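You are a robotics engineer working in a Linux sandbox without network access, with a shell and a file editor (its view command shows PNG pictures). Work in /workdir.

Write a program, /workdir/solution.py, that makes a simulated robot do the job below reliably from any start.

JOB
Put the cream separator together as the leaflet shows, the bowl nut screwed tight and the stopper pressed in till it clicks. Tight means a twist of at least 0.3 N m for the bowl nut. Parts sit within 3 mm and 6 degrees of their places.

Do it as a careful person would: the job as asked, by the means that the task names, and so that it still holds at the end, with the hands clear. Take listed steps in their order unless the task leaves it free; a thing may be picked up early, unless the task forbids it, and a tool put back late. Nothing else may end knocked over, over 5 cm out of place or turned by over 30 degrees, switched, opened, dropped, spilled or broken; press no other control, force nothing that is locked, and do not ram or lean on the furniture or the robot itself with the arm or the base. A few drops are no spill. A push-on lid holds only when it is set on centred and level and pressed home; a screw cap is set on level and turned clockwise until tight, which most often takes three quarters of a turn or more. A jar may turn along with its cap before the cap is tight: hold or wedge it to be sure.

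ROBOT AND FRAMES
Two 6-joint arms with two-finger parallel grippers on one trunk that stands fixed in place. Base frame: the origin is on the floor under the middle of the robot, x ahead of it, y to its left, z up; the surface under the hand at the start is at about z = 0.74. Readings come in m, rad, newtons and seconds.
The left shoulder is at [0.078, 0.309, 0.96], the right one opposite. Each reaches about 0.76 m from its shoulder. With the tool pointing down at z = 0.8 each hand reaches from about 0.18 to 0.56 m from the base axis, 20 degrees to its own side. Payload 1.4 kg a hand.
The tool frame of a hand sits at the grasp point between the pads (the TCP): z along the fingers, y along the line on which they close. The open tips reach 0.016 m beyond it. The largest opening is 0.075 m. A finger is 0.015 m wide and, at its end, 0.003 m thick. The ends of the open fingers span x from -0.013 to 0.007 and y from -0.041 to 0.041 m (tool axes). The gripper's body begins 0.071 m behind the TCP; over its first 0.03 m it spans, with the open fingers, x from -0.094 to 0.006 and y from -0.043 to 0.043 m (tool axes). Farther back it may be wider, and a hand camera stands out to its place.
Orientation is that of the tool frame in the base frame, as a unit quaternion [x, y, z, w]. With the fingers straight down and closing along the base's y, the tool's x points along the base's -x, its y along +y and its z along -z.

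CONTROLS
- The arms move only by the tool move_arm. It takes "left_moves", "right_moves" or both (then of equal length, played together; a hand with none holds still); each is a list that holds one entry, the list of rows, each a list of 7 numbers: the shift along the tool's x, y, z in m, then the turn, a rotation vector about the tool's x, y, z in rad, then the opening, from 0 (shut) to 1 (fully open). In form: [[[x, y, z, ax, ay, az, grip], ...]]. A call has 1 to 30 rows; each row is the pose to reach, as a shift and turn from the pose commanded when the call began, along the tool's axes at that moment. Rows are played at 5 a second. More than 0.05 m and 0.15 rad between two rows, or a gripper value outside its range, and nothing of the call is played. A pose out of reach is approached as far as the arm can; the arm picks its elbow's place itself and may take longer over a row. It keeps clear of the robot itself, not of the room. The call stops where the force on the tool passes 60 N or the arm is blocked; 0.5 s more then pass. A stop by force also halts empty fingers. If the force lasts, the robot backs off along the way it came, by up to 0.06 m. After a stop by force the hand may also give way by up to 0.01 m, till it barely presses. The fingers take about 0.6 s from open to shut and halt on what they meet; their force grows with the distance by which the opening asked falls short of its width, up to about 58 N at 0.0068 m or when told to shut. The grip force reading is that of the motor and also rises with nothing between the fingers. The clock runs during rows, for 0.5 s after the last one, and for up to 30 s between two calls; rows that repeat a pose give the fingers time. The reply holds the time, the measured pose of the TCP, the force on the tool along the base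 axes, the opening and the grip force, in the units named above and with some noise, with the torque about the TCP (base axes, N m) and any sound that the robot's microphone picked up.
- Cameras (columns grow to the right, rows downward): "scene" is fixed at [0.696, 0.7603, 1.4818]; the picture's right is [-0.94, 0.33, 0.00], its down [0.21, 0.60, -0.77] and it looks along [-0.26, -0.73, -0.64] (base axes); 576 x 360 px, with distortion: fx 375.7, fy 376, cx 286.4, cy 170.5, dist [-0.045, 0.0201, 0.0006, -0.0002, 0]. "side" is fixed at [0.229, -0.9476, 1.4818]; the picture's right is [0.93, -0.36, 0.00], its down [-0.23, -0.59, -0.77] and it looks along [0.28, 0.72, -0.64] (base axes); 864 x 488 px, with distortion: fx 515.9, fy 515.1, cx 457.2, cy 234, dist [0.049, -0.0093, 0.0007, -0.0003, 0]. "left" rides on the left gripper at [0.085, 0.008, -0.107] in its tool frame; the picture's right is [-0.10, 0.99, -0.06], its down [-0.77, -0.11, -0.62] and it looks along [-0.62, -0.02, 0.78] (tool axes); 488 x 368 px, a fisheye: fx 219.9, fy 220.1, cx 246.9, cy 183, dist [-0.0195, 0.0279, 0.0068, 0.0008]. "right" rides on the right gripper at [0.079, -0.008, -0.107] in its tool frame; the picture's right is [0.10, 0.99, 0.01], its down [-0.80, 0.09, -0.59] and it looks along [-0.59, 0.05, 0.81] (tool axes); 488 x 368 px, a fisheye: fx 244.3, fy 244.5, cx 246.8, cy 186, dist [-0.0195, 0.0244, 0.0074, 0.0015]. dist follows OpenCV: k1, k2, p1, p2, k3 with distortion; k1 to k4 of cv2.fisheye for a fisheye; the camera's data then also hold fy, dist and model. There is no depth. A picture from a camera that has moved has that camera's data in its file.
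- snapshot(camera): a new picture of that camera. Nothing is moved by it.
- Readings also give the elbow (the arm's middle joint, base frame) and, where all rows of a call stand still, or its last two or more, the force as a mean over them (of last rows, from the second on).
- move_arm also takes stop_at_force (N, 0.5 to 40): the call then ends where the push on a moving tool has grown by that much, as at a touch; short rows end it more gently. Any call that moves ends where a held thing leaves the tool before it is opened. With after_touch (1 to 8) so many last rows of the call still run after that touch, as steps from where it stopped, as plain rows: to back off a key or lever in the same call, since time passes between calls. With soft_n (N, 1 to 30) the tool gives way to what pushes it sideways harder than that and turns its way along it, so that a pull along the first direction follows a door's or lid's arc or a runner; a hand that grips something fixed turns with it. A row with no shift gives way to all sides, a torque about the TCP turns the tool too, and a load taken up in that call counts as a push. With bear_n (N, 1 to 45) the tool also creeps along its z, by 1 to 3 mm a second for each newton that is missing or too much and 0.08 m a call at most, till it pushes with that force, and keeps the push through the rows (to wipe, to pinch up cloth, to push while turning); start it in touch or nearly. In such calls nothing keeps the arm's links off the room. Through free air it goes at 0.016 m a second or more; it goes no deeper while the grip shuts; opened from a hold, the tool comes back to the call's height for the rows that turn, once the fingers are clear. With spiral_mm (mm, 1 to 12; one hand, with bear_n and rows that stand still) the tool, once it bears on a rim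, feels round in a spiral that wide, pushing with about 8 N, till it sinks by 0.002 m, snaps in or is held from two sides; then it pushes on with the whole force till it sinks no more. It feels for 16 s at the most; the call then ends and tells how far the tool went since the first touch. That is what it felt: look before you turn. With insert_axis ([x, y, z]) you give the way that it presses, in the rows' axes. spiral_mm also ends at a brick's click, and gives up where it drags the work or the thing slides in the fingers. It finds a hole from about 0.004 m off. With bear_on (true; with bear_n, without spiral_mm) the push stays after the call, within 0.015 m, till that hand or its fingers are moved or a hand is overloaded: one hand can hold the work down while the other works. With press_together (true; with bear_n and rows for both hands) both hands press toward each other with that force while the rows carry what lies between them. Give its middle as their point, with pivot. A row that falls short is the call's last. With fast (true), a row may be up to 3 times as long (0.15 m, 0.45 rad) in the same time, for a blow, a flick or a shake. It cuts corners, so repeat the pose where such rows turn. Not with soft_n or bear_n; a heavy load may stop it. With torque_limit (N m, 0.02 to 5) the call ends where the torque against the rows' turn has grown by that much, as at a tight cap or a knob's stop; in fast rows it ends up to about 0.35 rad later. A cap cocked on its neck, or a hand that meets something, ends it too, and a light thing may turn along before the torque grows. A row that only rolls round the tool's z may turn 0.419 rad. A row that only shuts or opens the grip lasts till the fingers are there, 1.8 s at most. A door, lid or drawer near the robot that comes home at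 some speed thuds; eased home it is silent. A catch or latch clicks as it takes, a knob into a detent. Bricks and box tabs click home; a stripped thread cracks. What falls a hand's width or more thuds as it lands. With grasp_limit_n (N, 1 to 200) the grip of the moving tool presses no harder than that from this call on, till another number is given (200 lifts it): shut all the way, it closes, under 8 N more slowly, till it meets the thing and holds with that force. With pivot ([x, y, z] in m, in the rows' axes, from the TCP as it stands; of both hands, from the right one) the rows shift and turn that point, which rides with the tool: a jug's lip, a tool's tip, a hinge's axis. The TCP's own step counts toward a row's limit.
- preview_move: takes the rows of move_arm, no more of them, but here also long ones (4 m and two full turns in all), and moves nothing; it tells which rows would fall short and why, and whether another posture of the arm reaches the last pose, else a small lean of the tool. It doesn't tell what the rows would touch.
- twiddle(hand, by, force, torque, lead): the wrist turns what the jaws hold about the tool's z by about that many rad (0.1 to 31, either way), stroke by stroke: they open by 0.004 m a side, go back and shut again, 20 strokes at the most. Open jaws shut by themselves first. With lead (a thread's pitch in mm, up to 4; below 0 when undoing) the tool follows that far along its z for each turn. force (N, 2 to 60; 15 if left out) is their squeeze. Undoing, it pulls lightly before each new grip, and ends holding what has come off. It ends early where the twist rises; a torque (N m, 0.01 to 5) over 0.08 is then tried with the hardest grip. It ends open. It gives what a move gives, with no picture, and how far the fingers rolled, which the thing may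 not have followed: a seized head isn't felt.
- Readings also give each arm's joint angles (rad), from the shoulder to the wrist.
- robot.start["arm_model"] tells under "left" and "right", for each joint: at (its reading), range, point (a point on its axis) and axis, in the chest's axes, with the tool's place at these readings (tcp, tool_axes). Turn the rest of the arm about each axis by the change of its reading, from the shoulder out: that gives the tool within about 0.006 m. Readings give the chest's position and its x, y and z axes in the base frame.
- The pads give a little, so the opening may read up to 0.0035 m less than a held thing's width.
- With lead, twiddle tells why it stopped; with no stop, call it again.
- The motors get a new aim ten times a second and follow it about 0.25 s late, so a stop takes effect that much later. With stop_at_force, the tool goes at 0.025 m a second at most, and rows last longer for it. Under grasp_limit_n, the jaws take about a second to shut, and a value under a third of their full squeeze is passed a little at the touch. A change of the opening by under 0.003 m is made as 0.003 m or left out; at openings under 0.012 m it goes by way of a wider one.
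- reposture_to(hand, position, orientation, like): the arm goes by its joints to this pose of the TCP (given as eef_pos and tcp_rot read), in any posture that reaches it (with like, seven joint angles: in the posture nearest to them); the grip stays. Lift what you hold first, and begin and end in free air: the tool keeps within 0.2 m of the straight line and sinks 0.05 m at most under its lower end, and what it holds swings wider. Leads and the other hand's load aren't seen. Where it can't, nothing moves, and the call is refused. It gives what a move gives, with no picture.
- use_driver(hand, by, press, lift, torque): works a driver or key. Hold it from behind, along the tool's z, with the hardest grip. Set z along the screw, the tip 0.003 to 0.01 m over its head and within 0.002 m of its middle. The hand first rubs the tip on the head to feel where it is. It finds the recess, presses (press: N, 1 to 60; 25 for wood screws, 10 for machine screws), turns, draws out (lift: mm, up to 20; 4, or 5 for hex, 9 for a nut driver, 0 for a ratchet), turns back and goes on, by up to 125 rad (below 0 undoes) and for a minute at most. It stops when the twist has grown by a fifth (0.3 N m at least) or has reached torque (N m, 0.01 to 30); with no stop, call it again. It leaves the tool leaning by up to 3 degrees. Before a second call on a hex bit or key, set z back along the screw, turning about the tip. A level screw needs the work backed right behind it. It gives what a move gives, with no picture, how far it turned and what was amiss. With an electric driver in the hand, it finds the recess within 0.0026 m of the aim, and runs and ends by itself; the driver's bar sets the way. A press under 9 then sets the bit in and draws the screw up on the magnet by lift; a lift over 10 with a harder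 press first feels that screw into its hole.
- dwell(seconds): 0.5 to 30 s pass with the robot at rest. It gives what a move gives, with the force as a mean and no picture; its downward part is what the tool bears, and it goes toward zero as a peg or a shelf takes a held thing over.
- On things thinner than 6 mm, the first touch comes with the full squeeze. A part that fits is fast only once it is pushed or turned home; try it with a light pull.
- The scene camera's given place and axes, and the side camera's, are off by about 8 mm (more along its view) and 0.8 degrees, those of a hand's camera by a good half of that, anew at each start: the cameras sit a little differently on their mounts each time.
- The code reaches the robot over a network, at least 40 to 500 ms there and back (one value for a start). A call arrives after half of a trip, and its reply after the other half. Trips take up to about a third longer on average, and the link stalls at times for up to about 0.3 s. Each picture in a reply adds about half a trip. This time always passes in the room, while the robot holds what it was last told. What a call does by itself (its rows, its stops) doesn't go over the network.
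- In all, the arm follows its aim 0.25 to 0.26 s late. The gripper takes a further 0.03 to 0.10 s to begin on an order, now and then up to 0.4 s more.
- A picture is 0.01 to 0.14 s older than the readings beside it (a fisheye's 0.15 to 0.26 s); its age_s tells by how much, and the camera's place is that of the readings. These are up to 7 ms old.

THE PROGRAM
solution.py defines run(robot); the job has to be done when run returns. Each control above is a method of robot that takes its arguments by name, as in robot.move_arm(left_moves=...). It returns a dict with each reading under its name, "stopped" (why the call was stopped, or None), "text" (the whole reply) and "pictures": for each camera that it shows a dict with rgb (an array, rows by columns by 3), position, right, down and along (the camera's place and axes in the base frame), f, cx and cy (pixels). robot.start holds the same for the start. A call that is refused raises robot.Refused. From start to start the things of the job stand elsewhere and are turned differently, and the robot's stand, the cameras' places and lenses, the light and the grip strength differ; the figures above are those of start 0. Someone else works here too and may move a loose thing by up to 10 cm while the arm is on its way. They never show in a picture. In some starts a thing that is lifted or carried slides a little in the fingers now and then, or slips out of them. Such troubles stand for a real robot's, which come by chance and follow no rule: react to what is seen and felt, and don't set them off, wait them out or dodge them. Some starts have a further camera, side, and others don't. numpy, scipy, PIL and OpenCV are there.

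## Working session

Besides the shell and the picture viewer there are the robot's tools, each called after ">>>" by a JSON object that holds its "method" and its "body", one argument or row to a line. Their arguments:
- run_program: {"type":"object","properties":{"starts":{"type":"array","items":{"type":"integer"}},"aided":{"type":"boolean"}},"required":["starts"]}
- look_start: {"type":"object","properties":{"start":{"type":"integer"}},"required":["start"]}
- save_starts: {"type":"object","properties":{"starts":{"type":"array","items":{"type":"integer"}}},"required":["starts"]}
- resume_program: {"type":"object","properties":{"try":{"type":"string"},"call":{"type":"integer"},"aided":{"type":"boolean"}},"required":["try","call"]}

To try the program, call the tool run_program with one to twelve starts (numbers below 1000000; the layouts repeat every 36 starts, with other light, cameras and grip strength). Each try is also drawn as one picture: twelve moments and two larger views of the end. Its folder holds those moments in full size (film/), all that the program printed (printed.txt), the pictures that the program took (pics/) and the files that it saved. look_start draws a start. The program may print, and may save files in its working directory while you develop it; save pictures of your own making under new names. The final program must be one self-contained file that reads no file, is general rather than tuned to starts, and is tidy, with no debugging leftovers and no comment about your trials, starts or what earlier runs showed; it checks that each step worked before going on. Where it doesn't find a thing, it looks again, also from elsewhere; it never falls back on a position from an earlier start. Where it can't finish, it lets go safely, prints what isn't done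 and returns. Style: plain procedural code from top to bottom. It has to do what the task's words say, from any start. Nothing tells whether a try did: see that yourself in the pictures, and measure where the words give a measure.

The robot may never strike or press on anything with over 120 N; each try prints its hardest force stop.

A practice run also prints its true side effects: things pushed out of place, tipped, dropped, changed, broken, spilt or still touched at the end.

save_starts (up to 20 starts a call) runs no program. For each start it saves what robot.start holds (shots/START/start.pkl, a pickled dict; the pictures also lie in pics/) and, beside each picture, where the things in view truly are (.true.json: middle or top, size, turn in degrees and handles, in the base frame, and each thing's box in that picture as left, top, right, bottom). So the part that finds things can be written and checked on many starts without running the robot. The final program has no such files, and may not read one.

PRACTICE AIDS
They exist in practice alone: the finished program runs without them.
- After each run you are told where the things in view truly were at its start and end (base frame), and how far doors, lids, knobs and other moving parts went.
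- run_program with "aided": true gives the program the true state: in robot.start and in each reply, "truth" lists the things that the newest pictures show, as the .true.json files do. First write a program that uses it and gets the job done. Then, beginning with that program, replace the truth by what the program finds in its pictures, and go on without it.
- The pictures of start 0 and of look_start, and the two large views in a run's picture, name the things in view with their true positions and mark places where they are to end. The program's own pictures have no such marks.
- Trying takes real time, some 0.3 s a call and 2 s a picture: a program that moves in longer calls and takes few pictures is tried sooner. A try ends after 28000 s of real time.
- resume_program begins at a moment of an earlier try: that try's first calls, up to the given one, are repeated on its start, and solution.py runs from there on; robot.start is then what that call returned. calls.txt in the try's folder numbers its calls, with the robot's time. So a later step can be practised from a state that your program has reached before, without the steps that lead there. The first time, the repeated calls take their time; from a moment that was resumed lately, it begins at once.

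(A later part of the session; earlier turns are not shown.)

```bash
cd /workdir/dev; wc -l src/*.py; cat src/a_model.py src/b_see.py
```

```text
  316 src/a_model.py
  224 src/b_see.py
  264 src/c_move.py
  336 src/d_find.py
  215 src/e_handle.py
  448 src/f_fit.py
 1803 total
"""Puts the cream separator together.

The shapes of the parts are fitted to the edges in the hand cameras' pictures. One Kalman filter holds the
places of all things together with the errors of both arms, so every look also calibrates the arm that took it.
Poses are 4 x 4 matrices in metres; shapes are given in millimetres at nominal size.
"""
import itertools

import cv2
import numpy as np
from scipy.spatial import ConvexHull
from scipy.spatial.transform import Rotation

MM = 0.001
DEG = np.pi / 180
SIDES = {"left": 1, "right": -1}
OTHER = {"left": "right", "right": "left"}
ORDER = ["spindle", *["disc"] * 6, "top disc", "hood", "nut", "milk spout", "cream spout", "float chamber", "float",
         "hopper", "stopper"]


# ---------------------------------------------------------------- geometry

def twist(v):
    """Pose from a shift and a rotation vector."""
    v = np.asarray(v, float)
    pose = np.zeros(v.shape[:-1] + (4, 4))
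    pose[..., :3, :3] = Rotation.from_rotvec(v[..., 3:].reshape(-1, 3)).as_matrix().reshape(v.shape[:-1] + (3, 3))
    pose[..., :3, 3] = v[..., :3]
    pose[..., 3, 3] = 1
    return pose


def untwist(pose):
    turn = Rotation.from_matrix(pose[..., :3, :3].reshape(-1, 3, 3)).as_rotvec()
    return np.concatenate([pose[..., :3, 3], turn.reshape(pose.shape[:-2] + (3,))], -1)


def frame(x=0.0, y=0.0, z=0.0, rx=0.0, ry=0.0, rz=0.0):
    return twist(np.stack(np.broadcast_arrays(x, y, z, rx, ry, rz), -1))


def inv(pose):
    return np.linalg.inv(pose)


def apply(pose, points):
    return points @ np.swapaxes(pose[..., :3, :3], -1, -2) + pose[..., None, :3, 3]


def norm(v):
    return np.linalg.norm(v, axis=-1)


def unit(v):
    return v / (norm(v)[..., None] + 1e-12)


def wrap(angle):
    return (angle + np.pi) % (2 * np.pi) - np.pi


def heading(pose):
    return np.arctan2(pose[..., 1, 0], pose[..., 0, 0])


def lean(pose):
    return np.arccos(np.clip(pose[..., 2, 2], -1, 1))


def solid(profile, place=np.eye(4)):
    """Solid of revolution from (radius, height) corners, with a table of the distances from it."""
    profile = np.array(profile + profile[:1], float)
    inside = np.zeros((2 * int(profile[:, 1].max()) + 241, 2 * int(profile[:, 0].max()) + 121), np.uint8)
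    cv2.fillPoly(inside, [np.round(2 * profile + [0, 120]).astype(np.int32)], 1)
    distance = cv2.distanceTransform(1 - inside, cv2.DIST_L2, 5) - cv2.distanceTransform(inside, cv2.DIST_L2, 5)
    radius, height = profile.max(0) * MM
    corners = np.array(list(itertools.product((-radius, radius), (-radius, radius), (0, height))))
    return {"profile": profile * MM, "place": place, "distance": distance * MM / 2, "corners": corners}


def block(low, high, gap=25):
    """Convex block between two level rectangles (x0, x1, y0, y1, z), as planes and as a cloud of points."""
    corners = np.array([[[(r[i], r[2 + j], r[4]) for r in (low, high)] for j in (0, 1)] for i in (0, 1)], float)
    shares = [np.linspace(0, 1, 2 + int(norm(np.diff(corners, axis=k)).max() / gap)) for k in range(3)]
    cloud = np.einsum("ia,jb,kc,ijkd->abcd", *[np.array([1 - s, s]) for s in shares], corners)
    planes = np.unique(ConvexHull(corners.reshape(-1, 3) * MM).equations.round(5), axis=0)
    return {"planes": planes, "cloud": cloud.reshape(-1, 3) * MM, "corners": corners.reshape(-1, 3) * MM}


def box(x0, x1, y0, y1, z0, z1, gap=30):
    return block((x0, x1, y0, y1, z0), (x0, x1, y0, y1, z1), gap)


def polyline(*corners):
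    return [np.array(pair, float) * MM for pair in zip(corners, corners[1:])]


def rectangle(x, y, z):
    return polyline((x, y, z), (-x, y, z), (-x, -y, z), (x, -y, z), (x, y, z))


def shape(*solids, blocks=(), lines=()):
    return {"solids": solids, "blocks": blocks, "lines": lines}


def pipe(height, slope):
    return solid([(0, 0), (7, 0), (7, 74), (0, 74)], frame(54 * MM, 0, height * MM, ry=np.pi / 2 + slope))


# ---------------------------------------------------------------- shapes of the things and of the robot

SHAPES = {
    "base": shape(solid([(0, 5), (62, 5), (63.5, 30), (52, 44), (52, 89), (55, 91.5), (55, 103), (52, 103),
                         (52, 95), (16, 95), (16, 97), (0, 97)]),
                  blocks=[box(-67, 67, -75, 75, 0, 6), box(-6, 6, -6, 6, 97, 109)], lines=rectangle(67, 75, 5)),
    "spindle": shape(solid([(0, 0), (34, 0), (34, 4.5), (27, 4.5), (12.5, 19.5), (8.8, 19.5), (8.8, 65.5),
                            (7, 68), (0, 68)])),
    "disc": shape(solid([(27.5, 0), (29, 0.7), (14, 16.8), (9.4, 17), (9.4, 15.5), (13, 15.5)])),
    "top disc": shape(solid([(27.5, 0), (29, 1), (13.7, 17.3), (11.8, 17.3), (11.8, 30), (9.4, 30), (9.4, 15.5),
                             (13, 15.5)])),
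    "hood": shape(solid([(31, 0), (33.5, 0), (33.5, 23), (16, 43), (16, 53), (9.2, 53), (9.2, 43), (31, 22)])),
    "nut": shape(solid([(9, 0), (14.5, 0), (14.5, 12), (9, 12)])),
    "milk spout": shape(solid([(49, 0), (51, 0), (51, 7), (55, 7), (55, 43), (51.8, 43), (51.8, 15), (43, 15),
                               (42, 33), (24.5, 48), (22.5, 48), (40, 31), (40, 12), (49, 12)]), pipe(26, 0.15)),
    "cream spout": shape(solid([(49, 0), (51, 0), (51, 7), (55, 7), (55, 30), (51.8, 30), (51.8, 13), (18, 25),
                                (49, 11)]), pipe(19, 0.09)),
    "float chamber": shape(solid([(3, 0), (51, 0), (51, 7), (55, 7), (55, 46), (51.8, 46), (51.8, 19.5),
                                  (28.5, 19.5), (28.5, 23), (26, 23), (26, 19.5), (3, 19.5)])),
    "float": shape(solid([(0, 0), (24, 0), (24, 9), (7, 9), (7, 22.5), (5, 24), (0, 24)])),
    "hopper": shape(solid([(7.5, 0), (51, 0), (51, 7), (55, 7), (100, 44), (100, 81), (96.8, 81), (96.8, 46),
                           (53.2, 10), (12, 10), (12, 24), (7.5, 24)])),
    "stopper": shape(solid([(0, 0), (7, 0), (7, 14), (10, 14), (10, 17), (5, 18), (5, 67), (11.8, 67), (11.8, 81),
                            (10, 83), (0, 83)])),
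    "rack": shape(blocks=[box(-80, 80, -160, 160, 0, 10, 500)], lines=rectangle(80, 160, 10)),
    "leaflet": shape(blocks=[block((0, 20, -212, 212, 0), (152, 172, -212, 212, 263), 500)],
                     lines=polyline((0, 212, 2), (0, -212, 2), (152, -212, 263), (152, 212, 263), (0, 212, 2))),
    "peg": shape(solid([(0, 10), (14, 10), (14, 41), (7, 41), (7, 46), (0, 46)])),
}
FINGER_EDGE = [(-45.2, 39.1, -32.8), (-16, 37.2, 0.9), (-4, 37.4, 15.1), (6.1, 37.5, 15.3), (7.8, 39.3, 13),
               (8, 43.9, -13.4), (8.1, 58.8, -49.9), (10.9, 57.6, -55.5)]
SHAPES["fingers"] = shape(lines=polyline(*FINGER_EDGE) + polyline(*[(x, -y, z) for x, y, z in FINGER_EDGE]))

FINGER = [block((-4, 7, 0, 3, 16), (-28, 8, 0, 6.5, -13), 7), block((-28, 8, 0, 6.5, -13), (-68, 8, 0, 21.5, -50), 17),
          block((-68, 9, 0, 21.5, -50), (-95, 11, 0, 21.5, -64), 23)]
PALM = [box(-95, 10, -50, 50, -87, -58), box(-74, -14, -30, 30, -195, -87, 31)]
CAMERA = box(-14, 14, -14, 14, -28, -1)
BRACKET = box(-15, 85, -14, 14, -134, -114)
LINKS = [box(-36, 36, -36, 36, 0, 300, 80), box(-35, 275, -33, 33, 28, 92, 45), box(-32, 105, -33, 33, -33, 105, 40)]
TRUNK = [(box(-150, 155, -425, 425, 790, 838, 500), np.eye(4))] + [
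    (box(15, 105, -45, 45, 838, 960, 500), frame(y=0.3 * side)) for side in SIDES.values()]
DOWN = np.diag([-1.0, 1, -1, 1])
SHOULDER = {hand: frame(0.06, 0.3 * side, 0.96) for hand, side in SIDES.items()}
LOWEST = np.array([-2.0, -1.2, 0.5, -1.52, -1.5, -2.03])
HIGHEST = np.array([2.0, 2.0, 2.6, 1.52, 1.5, 2.03])


def links(q):
    """Upper arm, forearm, wrist and tool in the shoulder's frame."""
    upper = frame(rz=q[..., 0]) @ frame(0.02, ry=q[..., 1])
    fore = upper @ frame(z=0.264, ry=q[..., 2] - np.pi / 2)
    wrist = fore @ frame(0.245, 0, 0.06, ry=q[..., 3] - np.pi / 2) @ frame(z=-0.074)
    tool = wrist @ frame(rx=q[..., 4]) @ frame(rz=q[..., 5]) @ DOWN @ frame(0.044, 0, 0.1663)
    return upper, fore, wrist, tool


def solve(tool):
    """Joint angles for a tool pose in the shoulder's frame; out of reach, the elbow comes out beyond its range."""
    wrist = (tool @ [-0.044, 0, -0.1663, 1])[..., :3]
    yaw = np.arctan2(wrist[..., 1], wrist[..., 0])
    m = frame(rz=-yaw) @ tool @ DOWN
    pitch = np.arctan2(m[..., 0, 2], m[..., 2, 2])
    x = norm(wrist[..., :2]) - 0.02 + 0.074 * np.sin(pitch)
    z = wrist[..., 2] + 0.074 * np.cos(pitch)
    upper, fore = 0.264, np.hypot(0.245, 0.06)
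    bend = np.arccos(np.clip((x * x + z * z - upper ** 2 - fore ** 2) / (2 * upper * fore), -1, 1))
    shoulder = np.arctan2(x, z) - np.arctan2(fore * np.sin(bend), upper + fore * np.cos(bend))
    elbow = bend + np.arctan2(0.06, 0.245)
    return np.stack([yaw, shoulder, elbow, pitch + np.pi - shoulder - elbow,
                     -np.arcsin(np.clip(m[..., 1, 2], -1, 1)), np.arctan2(m[..., 1, 0], m[..., 1, 1])], -1)


def leeway(q):
    """Angle left to the nearest end of a joint's range."""
    return np.minimum(q - LOWEST, HIGHEST - q).min(-1)


def attitude(yaw, pitch):
    """Tool turned so that its fingers point down and, by pitch, outward along yaw."""
    return frame(rz=yaw) @ frame(ry=-np.asarray(pitch)) @ DOWN


# ---------------------------------------------------------------- what is known: the filter's state

SCALE, TABLE = 0, 1
ARM_SIGMA = np.r_[np.array([0.6, 0.6, 1.2, 3.5, 1.5, 2.5]) * DEG,  # joint offsets
                  np.full(4, 0.3 * DEG), 0.001,                    # sag, play in the first joint
                  0.012, 0.004, 0.008, 0.01, 0.02, 0.003,          # the shoulder's seat
                  np.full(3, 0.003),                               # the hand's length
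                  0.004, 0.004, 0.005, np.full(3, 0.007),          # the camera's seat
                  np.full(3, 0.0006), np.full(3, 0.002)]           # wobble, which changes with the posture
ARM = {"left": np.arange(2, 34), "right": np.arange(34, 66)}
PLAY = 0.0018
STANDING = np.array([0.004, 0.004, 0.0003, 0.002, 0.002, 0.08])
known = {}
arms = {}
things = []


def hand_pose(hand, q=None, slack=None, x=None):
    """Where the tool truly is at the joint readings q."""
    q = arms[hand]["q"] if q is None else q
    slack = arms[hand]["slack"] if slack is None else slack
    c = (known["x"] if x is None else x)[..., ARM[hand]]
    tool = links(q + joint_errors(c, q, slack))[-1]
    return SHOULDER[hand] @ twist(c[..., 11:17]) @ tool @ hand_error(c)


def joint_errors(c, q, slack):
    lever = np.sin(np.concatenate([np.cumsum(q[..., 1:4], -1), q[..., 4:5]], -1))
    sag = c[..., 6:10] * lever
    nothing = 0 * sag[..., :1]
    return c[..., :6] + np.concatenate([nothing - (PLAY + c[..., 10:11]) * slack, sag, nothing], -1)


def hand_error(c):
    return twist(np.concatenate([c[..., 17:20] + c[..., 26:29], c[..., 29:32]], -1))


def joints_for(hand, pose, slack=0.0):
    """Joint readings at which the tool truly has this pose."""
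    c = known["x"][ARM[hand]]
    q = solve(inv(SHOULDER[hand] @ twist(c[11:17])) @ pose @ inv(hand_error(c)))
    return q - joint_errors(c, q - c[:6], slack)


def mount(hand, x=None):
    return arms[hand]["mount"] @ twist((known["x"] if x is None else x)[..., ARM[hand][20:26]])


def camera_pose(hand, x=None):
    return hand_pose(hand, x=x) @ mount(hand, x)


def parent_pose(parent, x):
    if parent in SIDES:
        return hand_pose(parent, x=x)
    return frame(z=x[..., TABLE]) if parent == "table" else pose_of(named(parent), x)


def pose_of(thing, x=None):
    x = known["x"] if x is None else x
    return parent_pose(thing["parent"], x) @ thing["rest"] @ twist(x[..., thing["at"]])


def size_of(thing, x=None):
    scale = (known["x"] if x is None else x)[..., SCALE]
    return np.full_like(scale, thing.get("size", 1)) if thing["kind"] in ("fingers", "leaflet") else scale


def named(kind):
    return next((thing for thing in things if thing["kind"] == kind), None)


def attach(thing, parent, pose, sigma):
    """Forget what was known of a thing's place: it now rides on parent, at about this pose."""
    at = thing["at"]
    thing.update(parent=parent, rest=inv(parent_pose(parent, known["x"])) @ pose)
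    known["x"][at] = 0
    known["P"][at, :] = known["P"][:, at] = 0
    known["P"][at, at] = np.square(sigma)


def loosen(thing, sigma):
    """Allow for a held thing having moved in the fingers; sigma is in the tool's axes."""
    spread = untwist(inv(thing["rest"]) @ twist(np.diag(sigma) * 1e-3) @ thing["rest"]) * 1e3
    known["P"][np.ix_(thing["at"], thing["at"])] += spread.T @ spread


def add_thing(kind, parent, pose, sigma):
    thing = {"kind": kind, "home": False, "match": None, "at": len(known["x"]) + np.arange(6)}
    known["x"] = np.r_[known["x"], np.zeros(6)]
    known["P"] = np.pad(known["P"], (0, 6))
    attach(thing, parent, pose, sigma)
    things.append(thing)
    return thing


def forget(thing):
    things[:] = [other for other in things if other is not thing]


def scaled(pose, size):
    return pose @ np.diag([size, size, size, 1])


def hand_blocks(hand, width):
    """The hand's blocks with their places in the tool's frame."""
    camera = mount(hand)
    parts = [(b, np.eye(4)) for b in PALM] + [(CAMERA, camera), (BRACKET, frame(y=camera[1, 3] / 2))]
    return parts + [(b, np.diag([1, side, 1, 1]) @ frame(y=width / 2)) for b in FINGER for side in (1, -1)]


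def arm_blocks(hand):
    tool = hand_pose(hand)
    parts = [(b, SHOULDER[hand] @ link) for b, link in zip(LINKS, links(arms[hand]["q"]))]
    return parts + [(b, tool @ place) for b, place in hand_blocks(hand, arms[hand]["width"])]


def bodies(chosen):
    """Solids and blocks of these things with their places, size included."""
    found = []
    for thing in chosen:
        pose, form = scaled(pose_of(thing), size_of(thing)), SHAPES[thing["kind"]]
        found += [(s, pose @ s["place"]) for s in form["solids"]] + [(b, pose) for b in form["blocks"]]
    return found


# ---------------------------------------------------------------- seeing

def project(picture, points):
    """Pixels of points given in the camera's frame."""
    off = norm(points[..., :2]) + 1e-12
    angle = np.minimum(np.arctan2(off, points[..., 2]), 1.5)
    bent = angle * np.polyval([*picture["dist"][3::-1], 1], angle * angle) / off
    return points[..., :2] * bent[..., None] * [picture["f"], picture["fy"]] + [picture["cx"], picture["cy"]]


def in_view(picture, pixels):
    rows, columns = picture["rgb"].shape[:2]
    inside = norm(pixels - [picture["cx"], picture["cy"]]) < 0.47 * columns
    return inside & (pixels[..., 1] > 3) & (pixels[..., 1] < rows - 4)


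def sample(image, pixels, how=cv2.INTER_LINEAR):
    return cv2.remap(image, pixels.astype(np.float32), None, how, borderMode=cv2.BORDER_REPLICATE)


def edge_field(image):
    """Strength of the edges times the cosine and sine of twice and four times their direction."""
    gx, gy = cv2.Sobel(image, -1, 1, 0) / 8, cv2.Sobel(image, -1, 0, 1) / 8
    xx, xy, yy = (gx * gx).mean(2), (gx * gy).mean(2), (gy * gy).mean(2)
    power = xx + yy + 1e-6
    c, s = (xx - yy) / power, 2 * xy / power
    return np.dstack([c, s, c * c - s * s, 2 * c * s]) * (power / (power + 9))[..., None]


def edge_weights(normals):
    angle = np.arctan2(normals[..., 1], normals[..., 0])
    return np.stack([np.cos(2 * angle), np.sin(2 * angle), np.cos(4 * angle), np.sin(4 * angle)], -1) / 2


def prepare(picture, hand):
    image = cv2.GaussianBlur(np.sqrt(picture["rgb"].astype(np.float32) + 12) * 22, (0, 0), 0.6)
    field = edge_field(image)
    blurred = {blur: cv2.GaussianBlur(field, (0, 0), blur) for blur in (4.0, 2.0, 1.0)}
    return dict(picture, hand=hand, image=image, field=field, blurred=blurred,
                arms={name: dict(arm) for name, arm in arms.items()})


def behind(body, points, eye):
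    """Which of the points a solid or block hides from the eye, all in its own frame."""
    ray = eye - points
    if "planes" in body:
        depth = points @ body["planes"][:, :3].T + body["planes"][:, 3] - 0.0012
        rate = ray @ body["planes"][:, :3].T + 1e-12
        enter = np.where(rate < 0, -depth / rate, 0).max(1)
        leave = np.where(rate > 0, -depth / rate, 1).min(1)
        return (np.maximum(enter, 0) < leave) & (enter < 0.9)
    hidden = np.zeros(len(points), bool)
    radius, height = body["profile"].max(0)
    near = norm(np.cross(unit(ray), eye - [0, 0, height / 2])) < np.hypot(radius, height / 2)
    if near.any():
        points, length, ray = points[near], norm(ray[near])[:, None], unit(ray[near])
        r, z = body["profile"][:-1].T
        dr, dz = np.diff(body["profile"], axis=0).T
        dz = np.where(abs(dz) < 1e-6, 1e-6, dz)
        e, f = r + dr / dz * (points[:, 2:] - z), dr / dz * ray[:, 2:]
        a = (ray[:, :2] ** 2).sum(1)[:, None] - f * f + 1e-15
        b = (points[:, :2] * ray[:, :2]).sum(1)[:, None] - e * f
        root = b * b - a * ((points[:, :2] ** 2).sum(1)[:, None] - e * e)
        along = (np.sqrt(np.maximum(root, 0)) * [[[1]], [[-1]]] - b) / a
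        share = (points[:, 2:] + along * ray[:, 2:] - z) / dz
        hidden[near] = ((root > 0) & (along > 0.0004) & (along < length) & (abs(share - 0.5) <= 0.5)).any((0, 2))
    return hidden


def concealed(points, eye, screens):
    hidden = np.zeros(len(points), bool)
    for body, place in screens:
        local = apply(inv(place), np.vstack([points, eye]))
        hidden |= behind(body, local[:-1], local[-1])
    return hidden


def outline(kind, eye, step):
    """Points on a shape's edges and contours as seen from the eye, and their directions, in its own frame."""
    form, points, tangents, probes = SHAPES[kind], [], [], []
    for body in form["solids"]:
        x, y, z = apply(inv(body["place"]), eye[None])[0]
        rows = []
        for (r0, z0), (r1, z1) in zip(body["profile"], body["profile"][1:]):
            if r0 > 0:
                count = int(np.clip(2 * np.pi * r0 / step, 10, 80))
                rows += [(r0, z0, k * 2 * np.pi / count, 0, 0, 1) for k in range(count)]
            if z1 - z0 > 0.002:
                grazing = (r0 + (r1 - r0) / (z1 - z0) * (z - z0)) / (np.hypot(x, y) + 1e-9)
                count = int(np.clip(np.hypot(r1 - r0, z1 - z0) / step * 0.8, 1, 20)) * (abs(grazing) < 0.98)
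                for share, side in itertools.product((np.arange(count) + 0.5) / max(count, 1), (1, -1)):
                    rows.append((r0 + share * (r1 - r0), z0 + share * (z1 - z0),
                                 np.arctan2(y, x) + side * np.arccos(grazing), r1 - r0, z1 - z0, 0))
        r, z, angle, dr, dz, round_ = np.array(rows).T
        c, s, out = np.cos(angle), np.sin(angle), 1.01 - 0.01 * round_
        points.append(apply(body["place"], np.c_[r * c, r * s, z]))
        probes.append(apply(body["place"], np.c_[r * c * out, r * s * out, z]))
        tangents.append(np.c_[dr * c - round_ * s, dr * s + round_ * c, dz] @ body["place"][:3, :3].T)
    for start, end in form["lines"]:
        count = int(np.clip(norm(end - start) / step, 2, 30))
        points.append(start + np.outer((np.arange(count) + 0.5) / count, end - start))
        probes.append(points[-1])
        tangents.append(np.tile(end - start, (count, 1)))
    shown = ~concealed(np.vstack(probes), eye, [(body, body["place"]) for body in form["solids"]])
    return np.vstack(points)[shown], unit(np.vstack(tangents))[shown]


def screens_for(thing):
    """Everything that may hide a thing from a camera."""
    if thing["kind"] == "fingers":
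        return []
    return bodies(t for t in things if t is not thing) + arm_blocks("left") + arm_blocks("right") + TRUNK


def visible_outline(picture, kind, camera, pose, screens):
    eye = (inv(pose) @ camera)[:3, 3]
    points, tangents = outline(kind, eye, 2.5 * norm(eye) / picture["f"])
    shown = in_view(picture, project(picture, apply(inv(camera) @ pose, points)))
    if shown.any():
        shown[shown] = ~concealed(apply(pose, points[shown]), camera[:3, 3], screens)
    return points[shown], tangents[shown], shown.mean()


def trace(picture, relative, points, tangents):
    """Pixels and normals of outline points, and how the pixels move with the thing's pose and size."""
    moved = np.stack([points, points + 1e-5 * tangents, *(points + 1e-5 * axis for axis in np.eye(3))])
    pixels = project(picture, apply(relative, moved))
    rates = (pixels[1:] - pixels[0]).transpose(1, 2, 0) / 1e-5
    normals = unit(rates[:, ::-1, 0] * [-1, 1])
    shift = rates[..., 1:]
    return pixels[0], normals, np.dstack([shift, np.cross(points[:, None], shift), shift @ points[..., None]])


def nearest_edges(picture, pixels, normals, reach):
    """Distance in pixels along each normal to the likeliest edge, and a weight for its strength."""
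    steps = np.arange(-np.ceil(2 * reach) - 1, np.ceil(2 * reach) + 1.1, 0.5)
    across = pixels[:, None] + steps[:, None] * normals[:, None]
    along = (normals[:, ::-1] * [1, -1])[:, None]
    colour = sum(sample(picture["image"], across + k * along, cv2.INTER_CUBIC) for k in (-1, 0, 1)) / 3
    slope = np.sqrt(((colour[:, 2:] - colour[:, :-2]) ** 2).mean(2))
    before, here, after = slope[:, :-2], slope[:, 1:-1], slope[:, 2:]
    strength = np.where((here >= before) & (here > after) & (here > 2), here / (here + 5), 0)
    best = np.arange(len(pixels)), (strength * np.exp(-0.5 * (steps[2:-2] / reach) ** 2)).argmax(1)
    offset = steps[2:-2] + 0.25 * (before - after) / np.minimum(before - 2 * here + after, -1e-6)
    return np.where(strength[best] > 0, offset[best], 0), strength[best]


def guesses(picture, pixels, normals, rates, doubt):
    """A few changes of pose, within the doubt, that bring an outline onto edges; searched from coarse to fine."""
    rng = np.random.default_rng(0)
    some = rng.permutation(len(pixels))[:160]
    pixels, weights, rates = pixels[some], edge_weights(normals[some]).astype(np.float32), rates[some]
    across = np.einsum("ni,nij->nj", normals[some], rates)
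    metric, tight = across.T @ across / len(some), np.linalg.inv(doubt)
    extent = np.sqrt(np.trace(metric @ doubt))
    kept, spread = np.zeros((1, 7)), 2 * doubt
    for blur in [b for b in picture["blurred"] if b < 0.6 * extent or b == 1.0]:
        count = 12000 if blur == 4.0 and extent > 10 else 1500
        tries = kept[rng.integers(len(kept), size=count)] + rng.normal(size=(count, 7)) @ np.linalg.cholesky(spread).T
        tries[:len(kept)] = kept
        found = sample(picture["blurred"][blur], pixels + (tries @ rates.reshape(-1, 7).T).reshape(count, -1, 2))
        score = found.reshape(count, -1) @ weights.ravel() * np.exp(-0.01 * ((tries @ tight) * tries).sum(1))
        kept, enough = [], 0.75 * score.max()
        while len(kept) < (3 if blur == 1.0 else 8) and (not kept or score.max() > abs(enough)):
            kept.append(tries[score.argmax()])
            score[(((tries - kept[-1]) @ metric) * (tries - kept[-1])).sum(1) < 1.5 * blur ** 2] = -np.inf
        kept, spread = np.array(kept), np.linalg.inv(tight + 3 * metric / blur ** 2)
    return kept


def fit_outline(picture, relative, points, tangents, change, doubt, reaches):
    """Draws an outline onto the nearest edges. Gives the change of pose, its information and the match."""
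    tight = np.linalg.inv(doubt)
    for reach in reaches:
        pixels, normals, rates = trace(picture, scaled(relative @ twist(change[:6]), 1 + change[6]), points, tangents)
        offset, strength = nearest_edges(picture, pixels, normals, reach)
        across, step = np.einsum("ni,nij->nj", normals, rates), np.zeros(7)
        for _ in range(3):
            miss = offset - across @ step
            weight = strength / (1 + (miss / (0.45 * reach)) ** 2) * min(1.5, 200 / len(points))
            information = across.T @ (across * weight[:, None])
            step = np.linalg.solve(information + tight, across.T @ (weight * offset) - tight @ change)
        change = change + step
    aligned = (sample(picture["field"], pixels[None])[0] * edge_weights(normals)).sum(1)
    return change, information, np.mean(np.maximum(aligned, 0) * (strength > 0) * np.exp(-miss ** 2))


def measure(picture, thing):
    """Looks for a thing near its expected place in a picture; None if too little of it is in view."""
    hand, x = picture["hand"], known["x"]
    camera, pose, screens = camera_pose(hand), scaled(pose_of(thing), size_of(thing)), screens_for(thing)
    points, tangents, share = visible_outline(picture, thing["kind"], camera, pose, screens)
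    if len(points) < 15 or share < 0.15:
        return None
    varied = np.vstack([x, x + 1e-6 * np.eye(len(x))])
    seen, sizes = inv(camera_pose(hand, varied)) @ pose_of(thing, varied), size_of(thing, varied)
    slope = np.c_[untwist(inv(seen[0]) @ seen[1:]), sizes[1:] / sizes[0] - 1].T / 1e-6
    slope[:3] /= sizes[0]
    flaw = np.r_[np.full(3, 0.0001 + 0.0008 * norm(seen[0, :3, 3])), np.full(3, 0.004), 0.003]
    doubt = slope @ known["P"] @ slope.T + np.diag(flaw ** 2)
    relative, tight = inv(camera) @ pose, np.linalg.inv(doubt)
    fits = [fit_outline(picture, relative, points, tangents, guess, doubt, (2.0, 1.3, 1.0))
            for guess in guesses(picture, *trace(picture, relative, points, tangents), doubt)]
    change = max(fits, key=lambda fit: fit[2] * np.exp(-0.01 * fit[0] @ tight @ fit[0]))[0]
    points, tangents, share = visible_outline(picture, thing["kind"], camera, pose @ twist(change[:6]), screens)
    if len(points) < 15:
        return None
    change, information, match = fit_outline(picture, relative, points, tangents, change, doubt, (1.3, 1.0, 1.0))
    return {"change": change, "information": information, "match": match, "share": share, "count": len(points),
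            "surprise": change @ tight @ change, "slope": slope, "tight": tight}


def believe(seen):
    gain = known["P"] @ seen["slope"].T @ seen["tight"]
    learnt = np.linalg.inv(seen["tight"]) - np.linalg.inv(seen["tight"] + seen["information"])
    known["x"] = known["x"] + gain @ seen["change"]
    known["P"] = known["P"] - gain @ learnt @ gain.T
    known["P"] = (known["P"] + known["P"].T) / 2


def convincing(seen):
    return seen is not None and seen["match"] > 0.2 and seen["surprise"] < 30
```

```bash
cd /workdir/dev; cat src/c_move.py
```

```text
# ---------------------------------------------------------------- moving

OPEN = 0.075
LAG = np.array([2.0, 4.0, 2.4, 1.3, 1.6, 1.5]) * 1e-3
STIFFNESS = np.array([80, 80, 80, 10, 10, 10])


class Trouble(Exception):
    """A step did not work."""


def read_pose(reply, hand):
    return twist(np.r_[reply[hand + "_eef_pos"], Rotation.from_quat(reply[hand + "_tcp_rot"]).as_rotvec()])


def shake(hand, q):
    """The farther an arm moves, the less is known of its wobble."""
    wobble, kept = ARM[hand][26:], np.exp(-0.008 - norm(q - arms[hand]["q"]))
    known["x"][wobble] *= kept
    known["P"][wobble, :] *= kept
    known["P"][:, wobble] *= kept
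    known["P"][wobble, wobble] += (1 - kept ** 2) * ARM_SIGMA[26:] ** 2


def doubt_place(hand, sigma):
    known["P"][ARM[hand][11:14], ARM[hand][11:14]] += sigma ** 2


def note(reply):
    for hand, arm in arms.items():
        q = solve(inv(SHOULDER[hand]) @ read_pose(reply, hand))
        shake(hand, q)
        arm.update(slack=np.clip(arm["slack"] + (q[0] - arm["q"][0]) / PLAY, -1, 1), still=norm(q - arm["q"]) < 0.003,
                   q=q, aim=arm["aim"] if arm["touching"] else q, width=reply[hand + "_grip_width"])


def give(q):
    """How far the joints' aims must lie ahead for the fingertips to press straight down with one newton."""
    tips = links(q[..., None, :] + 1e-6 * np.eye(7, 6))[-1] @ [0, 0, 0.012, 1]
    return (tips[..., 6:, 2] - tips[..., :6, 2]) / 1e-6 / STIFFNESS


def play(hand, path, width=None, force=0.0, touching=False, **options):
    """Runs through joint poses, one a row, aiming ahead of each joint by what its friction makes it lag.

    The downward push changes to force on the way, or is given for each row. In free air the place where the arm
    comes to rest counts as its aim, which takes up its sag; in touch the aim is remembered, so that the next move
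    takes the strain off.
    """
    arm = arms[hand]
    arm["order"] = arm["order"] if width is None else float(np.clip(width / OPEN, 0, 1))
    forces = force if np.ndim(force) else np.linspace(arm["force"], force, len(path) + 1)[1:]
    for first in range(0, len(path), 29):
        aims, pushes = np.vstack([arm["aim"], *path[first:first + 29]]), np.r_[arm["force"], forces[first:first + 29]]
        lags, run_up, slack = [arm["lag"]], np.zeros(6), arm["slack"]
        for step in np.diff(aims, axis=0):
            run_up = np.clip(run_up + step, -0.0008, 0.0008)
            lags.append(np.where(abs(run_up) > 0.0007, LAG * np.sign(run_up), lags[-1]))
            slack = np.clip(slack + step[0] / PLAY, -1, 1)
        tools = links(aims + lags + give(aims) * pushes[:, None])[-1]
        rows = [[*map(float, row), arm["order"]] for row in untwist(inv(tools[0]) @ tools[1:]).round(6)]
        reply = known["robot"].move_arm(**{hand + "_moves": [rows + rows[-1:]]}, **options)
        if reply["stopped"]:
            arm.update(touching=False, lag=np.zeros(6), force=0.0)
            note(reply)
            if "torque" in reply["stopped"]:
                break
            raise Trouble("the %s arm was %s" % (hand, reply["stopped"]))
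        arm.update(touching=touching or pushes[-1] > 0, aim=aims[-1], lag=lags[-1], force=pushes[-1])
        note(reply)
        if np.ptp(aims[:, 0]) > 0.03:
            arm["slack"] = slack
    return reply


def paced(path, speed=1.0):
    """Rows along a dense joint path, easing in and out."""
    tools = links(path)[-1]
    steps = untwist(inv(tools[:-1]) @ tools[1:])
    way = np.r_[0, np.cumsum(np.maximum(norm(steps[:, :3]) / 0.04, norm(steps[:, 3:]) / 0.125) / speed + 1e-9)]
    for count in itertools.count(1):
        rates = np.minimum(1, np.minimum(0.4 * np.arange(1, count + 1), 0.12 * np.arange(count, 0, -1) ** 2))
        if rates.sum() >= way[-1]:
            marks = np.cumsum(rates) / rates.sum() * way[-1]
            return np.stack([np.interp(marks, way, joint) for joint in path.T], -1)


def aimed_pose(hand):
    return hand_pose(hand, arms[hand]["aim"])


def follow(hand, poses):
    """Joint path through poses that begin where the tool is, taking up the first joint's play."""
    arm = arms[hand]
    path = joints_for(hand, poses, arm["slack"])
    if leeway(path[-1]) < -0.012:
        raise Trouble("a pose is out of reach")
    swing = path[-1, 0] - path[0, 0]
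    if abs(swing) > 0.0006:
        path[1:, 0] += (PLAY + known["x"][ARM[hand][10]]) * (np.sign(swing) - arm["slack"])
    return path


def sweep(hand, poses, speed=0.5, **options):
    """Takes the tool through these poses; the other arm gives way first if need be."""
    path = follow(hand, poses)
    if room(hand, path[::4], arm_blocks(OTHER[hand]), table=False).min() < 0.02:
        park(OTHER[hand])
    return play(hand, paced(path, speed), **options)


def glide(hand, pose, speed=0.5, **options):
    here = aimed_pose(hand)
    return sweep(hand, here @ twist(np.linspace(0, 1, 25)[:, None] * untwist(inv(here) @ pose)), speed, **options)


def settle(hand, pose, within):
    for share in (1.0, 0.7, 0.6, 0.6):
        here = hand_pose(hand)
        miss = untwist(inv(here) @ pose)
        if norm((pose[:3, 3] - here[:3, 3]) * [1, 1, 0.8]) < within and norm(miss[3:]) < 0.01 + 5 * within:
            break
        glide(hand, here @ twist(share * miss), 0.1)


def set_fingers(hand, width, **options):
    return play(hand, [arms[hand]["aim"]], width, touching=True, **options)


def held_by(hand):
    return next((thing for thing in things if thing["parent"] == hand), None)


def cloud_of(kind):
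    points = []
    for body in SHAPES[kind]["solids"]:
        corners = body["profile"]
        for r, z in np.vstack([corners[1:], (corners[1:] + corners[:-1]) / 2]):
            if r > 0.6 * corners[:, 0].max() or z in (0, corners[:, 1].max()):
                angle = np.linspace(0, 2 * np.pi, 4 + int(r / 0.004), endpoint=False)
                points.append(apply(body["place"], np.c_[r * np.cos(angle), r * np.sin(angle), z + 0 * angle]))
    return np.vstack(points)


def distances(points, obstacles, table=True):
    """For each row of points, the least distance from the obstacles, up to 5 cm."""
    flat = points.reshape(-1, 3).astype(np.float32)
    least = np.minimum(flat[:, 2] - known["x"][TABLE] * table, 0.05)
    columns = flat.T.copy()
    for body, place in obstacles:
        corners = apply(place, body["corners"])
        near = np.arange(len(flat))
        for axis in (2, 1, 0):
            values = columns[axis, near] if axis < 2 else columns[axis]
            near = near[(values > corners[:, axis].min() - 0.05) & (values < corners[:, axis].max() + 0.05)]
        local = apply(inv(place), flat[near])
        if "planes" in body:
            gap = (local @ body["planes"][:, :3].T + body["planes"][:, 3]).max(1)
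        else:
            cell = np.c_[local[:, 2] + 0.06, norm(local[:, :2])] * 2000 + 0.5
            gap = body["distance"][tuple(np.clip(cell.astype(int), 0, np.array(body["distance"].shape) - 1).T)]
        least[near] = np.minimum(least[near], gap)
    return least.reshape(points.shape[:-1]).min(-1, initial=0.05)


def surroundings(hand, without=()):
    chosen = [t for t in things if t["parent"] != hand and not any(t is other for other in without)]
    return bodies(chosen) + arm_blocks(OTHER[hand]) + TRUNK


def cloud_of_blocks(blocks):
    return np.vstack([apply(place, b["cloud"]) for b, place in blocks])


def room(hand, q, obstacles=None, table=True):
    """Clearance of the arm, and of what it holds, at each of these joint poses."""
    cloud, held = cloud_of_blocks(hand_blocks(hand, arms[hand]["width"])), held_by(hand)
    if held:
        grip = inv(hand_pose(hand)) @ scaled(pose_of(held), size_of(held))
        cloud = np.vstack([cloud, apply(grip, cloud_of(held["kind"]))])
    points = [apply(SHOULDER[hand] @ link, b["cloud"]) for b, link in zip(LINKS[1:], links(q)[1:])]
    return distances(np.hstack(points + [apply(hand_pose(hand, q), cloud)]), obstacles or surroundings(hand), table)


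def between(a, b):
    return np.linspace(a, b, 3 + int(norm((b - a) * [1, 1, 1, 0.6, 0.5, 0.4]) / 0.04))


def route(hand, goal):
    """Joint path to the goal that keeps clear of everything, or None."""
    ends = np.array([arms[hand]["aim"], goal])
    end_poses, end_room = hand_pose(hand, ends), room(hand, ends)
    rng = np.random.default_rng(0)
    share = np.r_[np.repeat([0, 1], 4), np.clip(rng.uniform(-0.3, 1.3, 150), 0, 1)][:, None]
    shift = rng.normal([-0.02, 0, 0.07], [0.06, 0.06, 0.06], (len(share), 3))
    shift[:8] = [(0, 0, z) for z in (0.025, 0.05, 0.09, 0.14)] * 2
    raised = frame(*shift.T) @ hand_pose(hand, ends[0] + share * (ends[1] - ends[0]))
    nodes = joints_for(hand, np.vstack([raised, raised @ frame(ry=-0.35)]))
    nodes = nodes[leeway(nodes) > 0][:120]
    nodes = np.vstack([ends, nodes[room(hand, nodes) > 0.02]])
    cost = norm((nodes[:, None] - nodes) * [1, 1, 1, 0.5, 0.4, 0.3]) + 0.05
    checked = {}
    for _ in range(250):
        total = cost[0][:, None] + cost + cost[1]
        first, second = np.unravel_index(total.argmin(), total.shape)
        if not np.isfinite(total[first, second]):
            break
        legs = [leg for leg in ((0, first), (first, second), (second, 1)) if leg[0] != leg[1]]
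        for a, b in legs:
            if (a, b) not in checked:
                path = between(nodes[a], nodes[b])
                away = norm(hand_pose(hand, path)[:, None, :3, 3] - end_poses[:, :3, 3])
                if (room(hand, path) < np.minimum(0.022, (end_room - 0.003 + 0.15 * away).min(1))).any():
                    cost[a, b] = cost[b, a] = np.inf
                    break
                checked[a, b] = path
        else:
            return np.vstack([checked[leg] for leg in legs])
    return None


def travel(hand, goal, width=None):
    path = route(hand, goal)
    if path is None and park(OTHER[hand]):
        path = route(hand, goal)
    if path is None:
        raise Trouble("no clear way for the %s arm" % hand)
    play(hand, paced(path, 0.8 if held_by(hand) else 1.0), width)
    doubt_place(hand, 0.0015)


def rest_joints(hand):
    return solve(frame(0.24, 0.08 * SIDES[hand], 0.06) @ attitude(0.3 * SIDES[hand], 0.3))


def park(hand):
    """Takes an arm out to its side; tells whether it had to move."""
    path = route(hand, rest_joints(hand)) if norm(arms[hand]["q"] - rest_joints(hand)) > 0.1 else None
    if path is not None:
        play(hand, paced(path))
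    return path is not None


def begin(robot):
    things.clear()
    known.update(robot=robot, done=[], rounds=0, x=np.r_[1, 0.74, np.zeros(64)],
                 P=np.diag(np.r_[0.05, 0.008, ARM_SIGMA, ARM_SIGMA] ** 2))
    for hand in SIDES:
        picture, tool, camera = robot.start["pictures"][hand], read_pose(robot.start, hand), np.eye(4)
        camera[:3] = np.c_[picture["right"], picture["down"], picture["along"], picture["position"]]
        q = solve(inv(SHOULDER[hand]) @ tool)
        arms[hand] = {"q": q, "aim": q, "force": 0.0, "slack": 0.0, "lag": np.zeros(6), "order": 1.0,
                      "touching": False, "still": True,
                      "width": robot.start[hand + "_grip_width"], "mount": twist(untwist(inv(tool) @ camera))}


def photograph(hand):
    """Pictures lag behind the readings, so the arm has to have come to rest."""
    for _ in range(5):
        if not arms[hand]["still"]:
            note(known["robot"].dwell(seconds=0.5))
    return prepare(known["robot"].snapshot(camera=hand)["pictures"][hand], hand)
```

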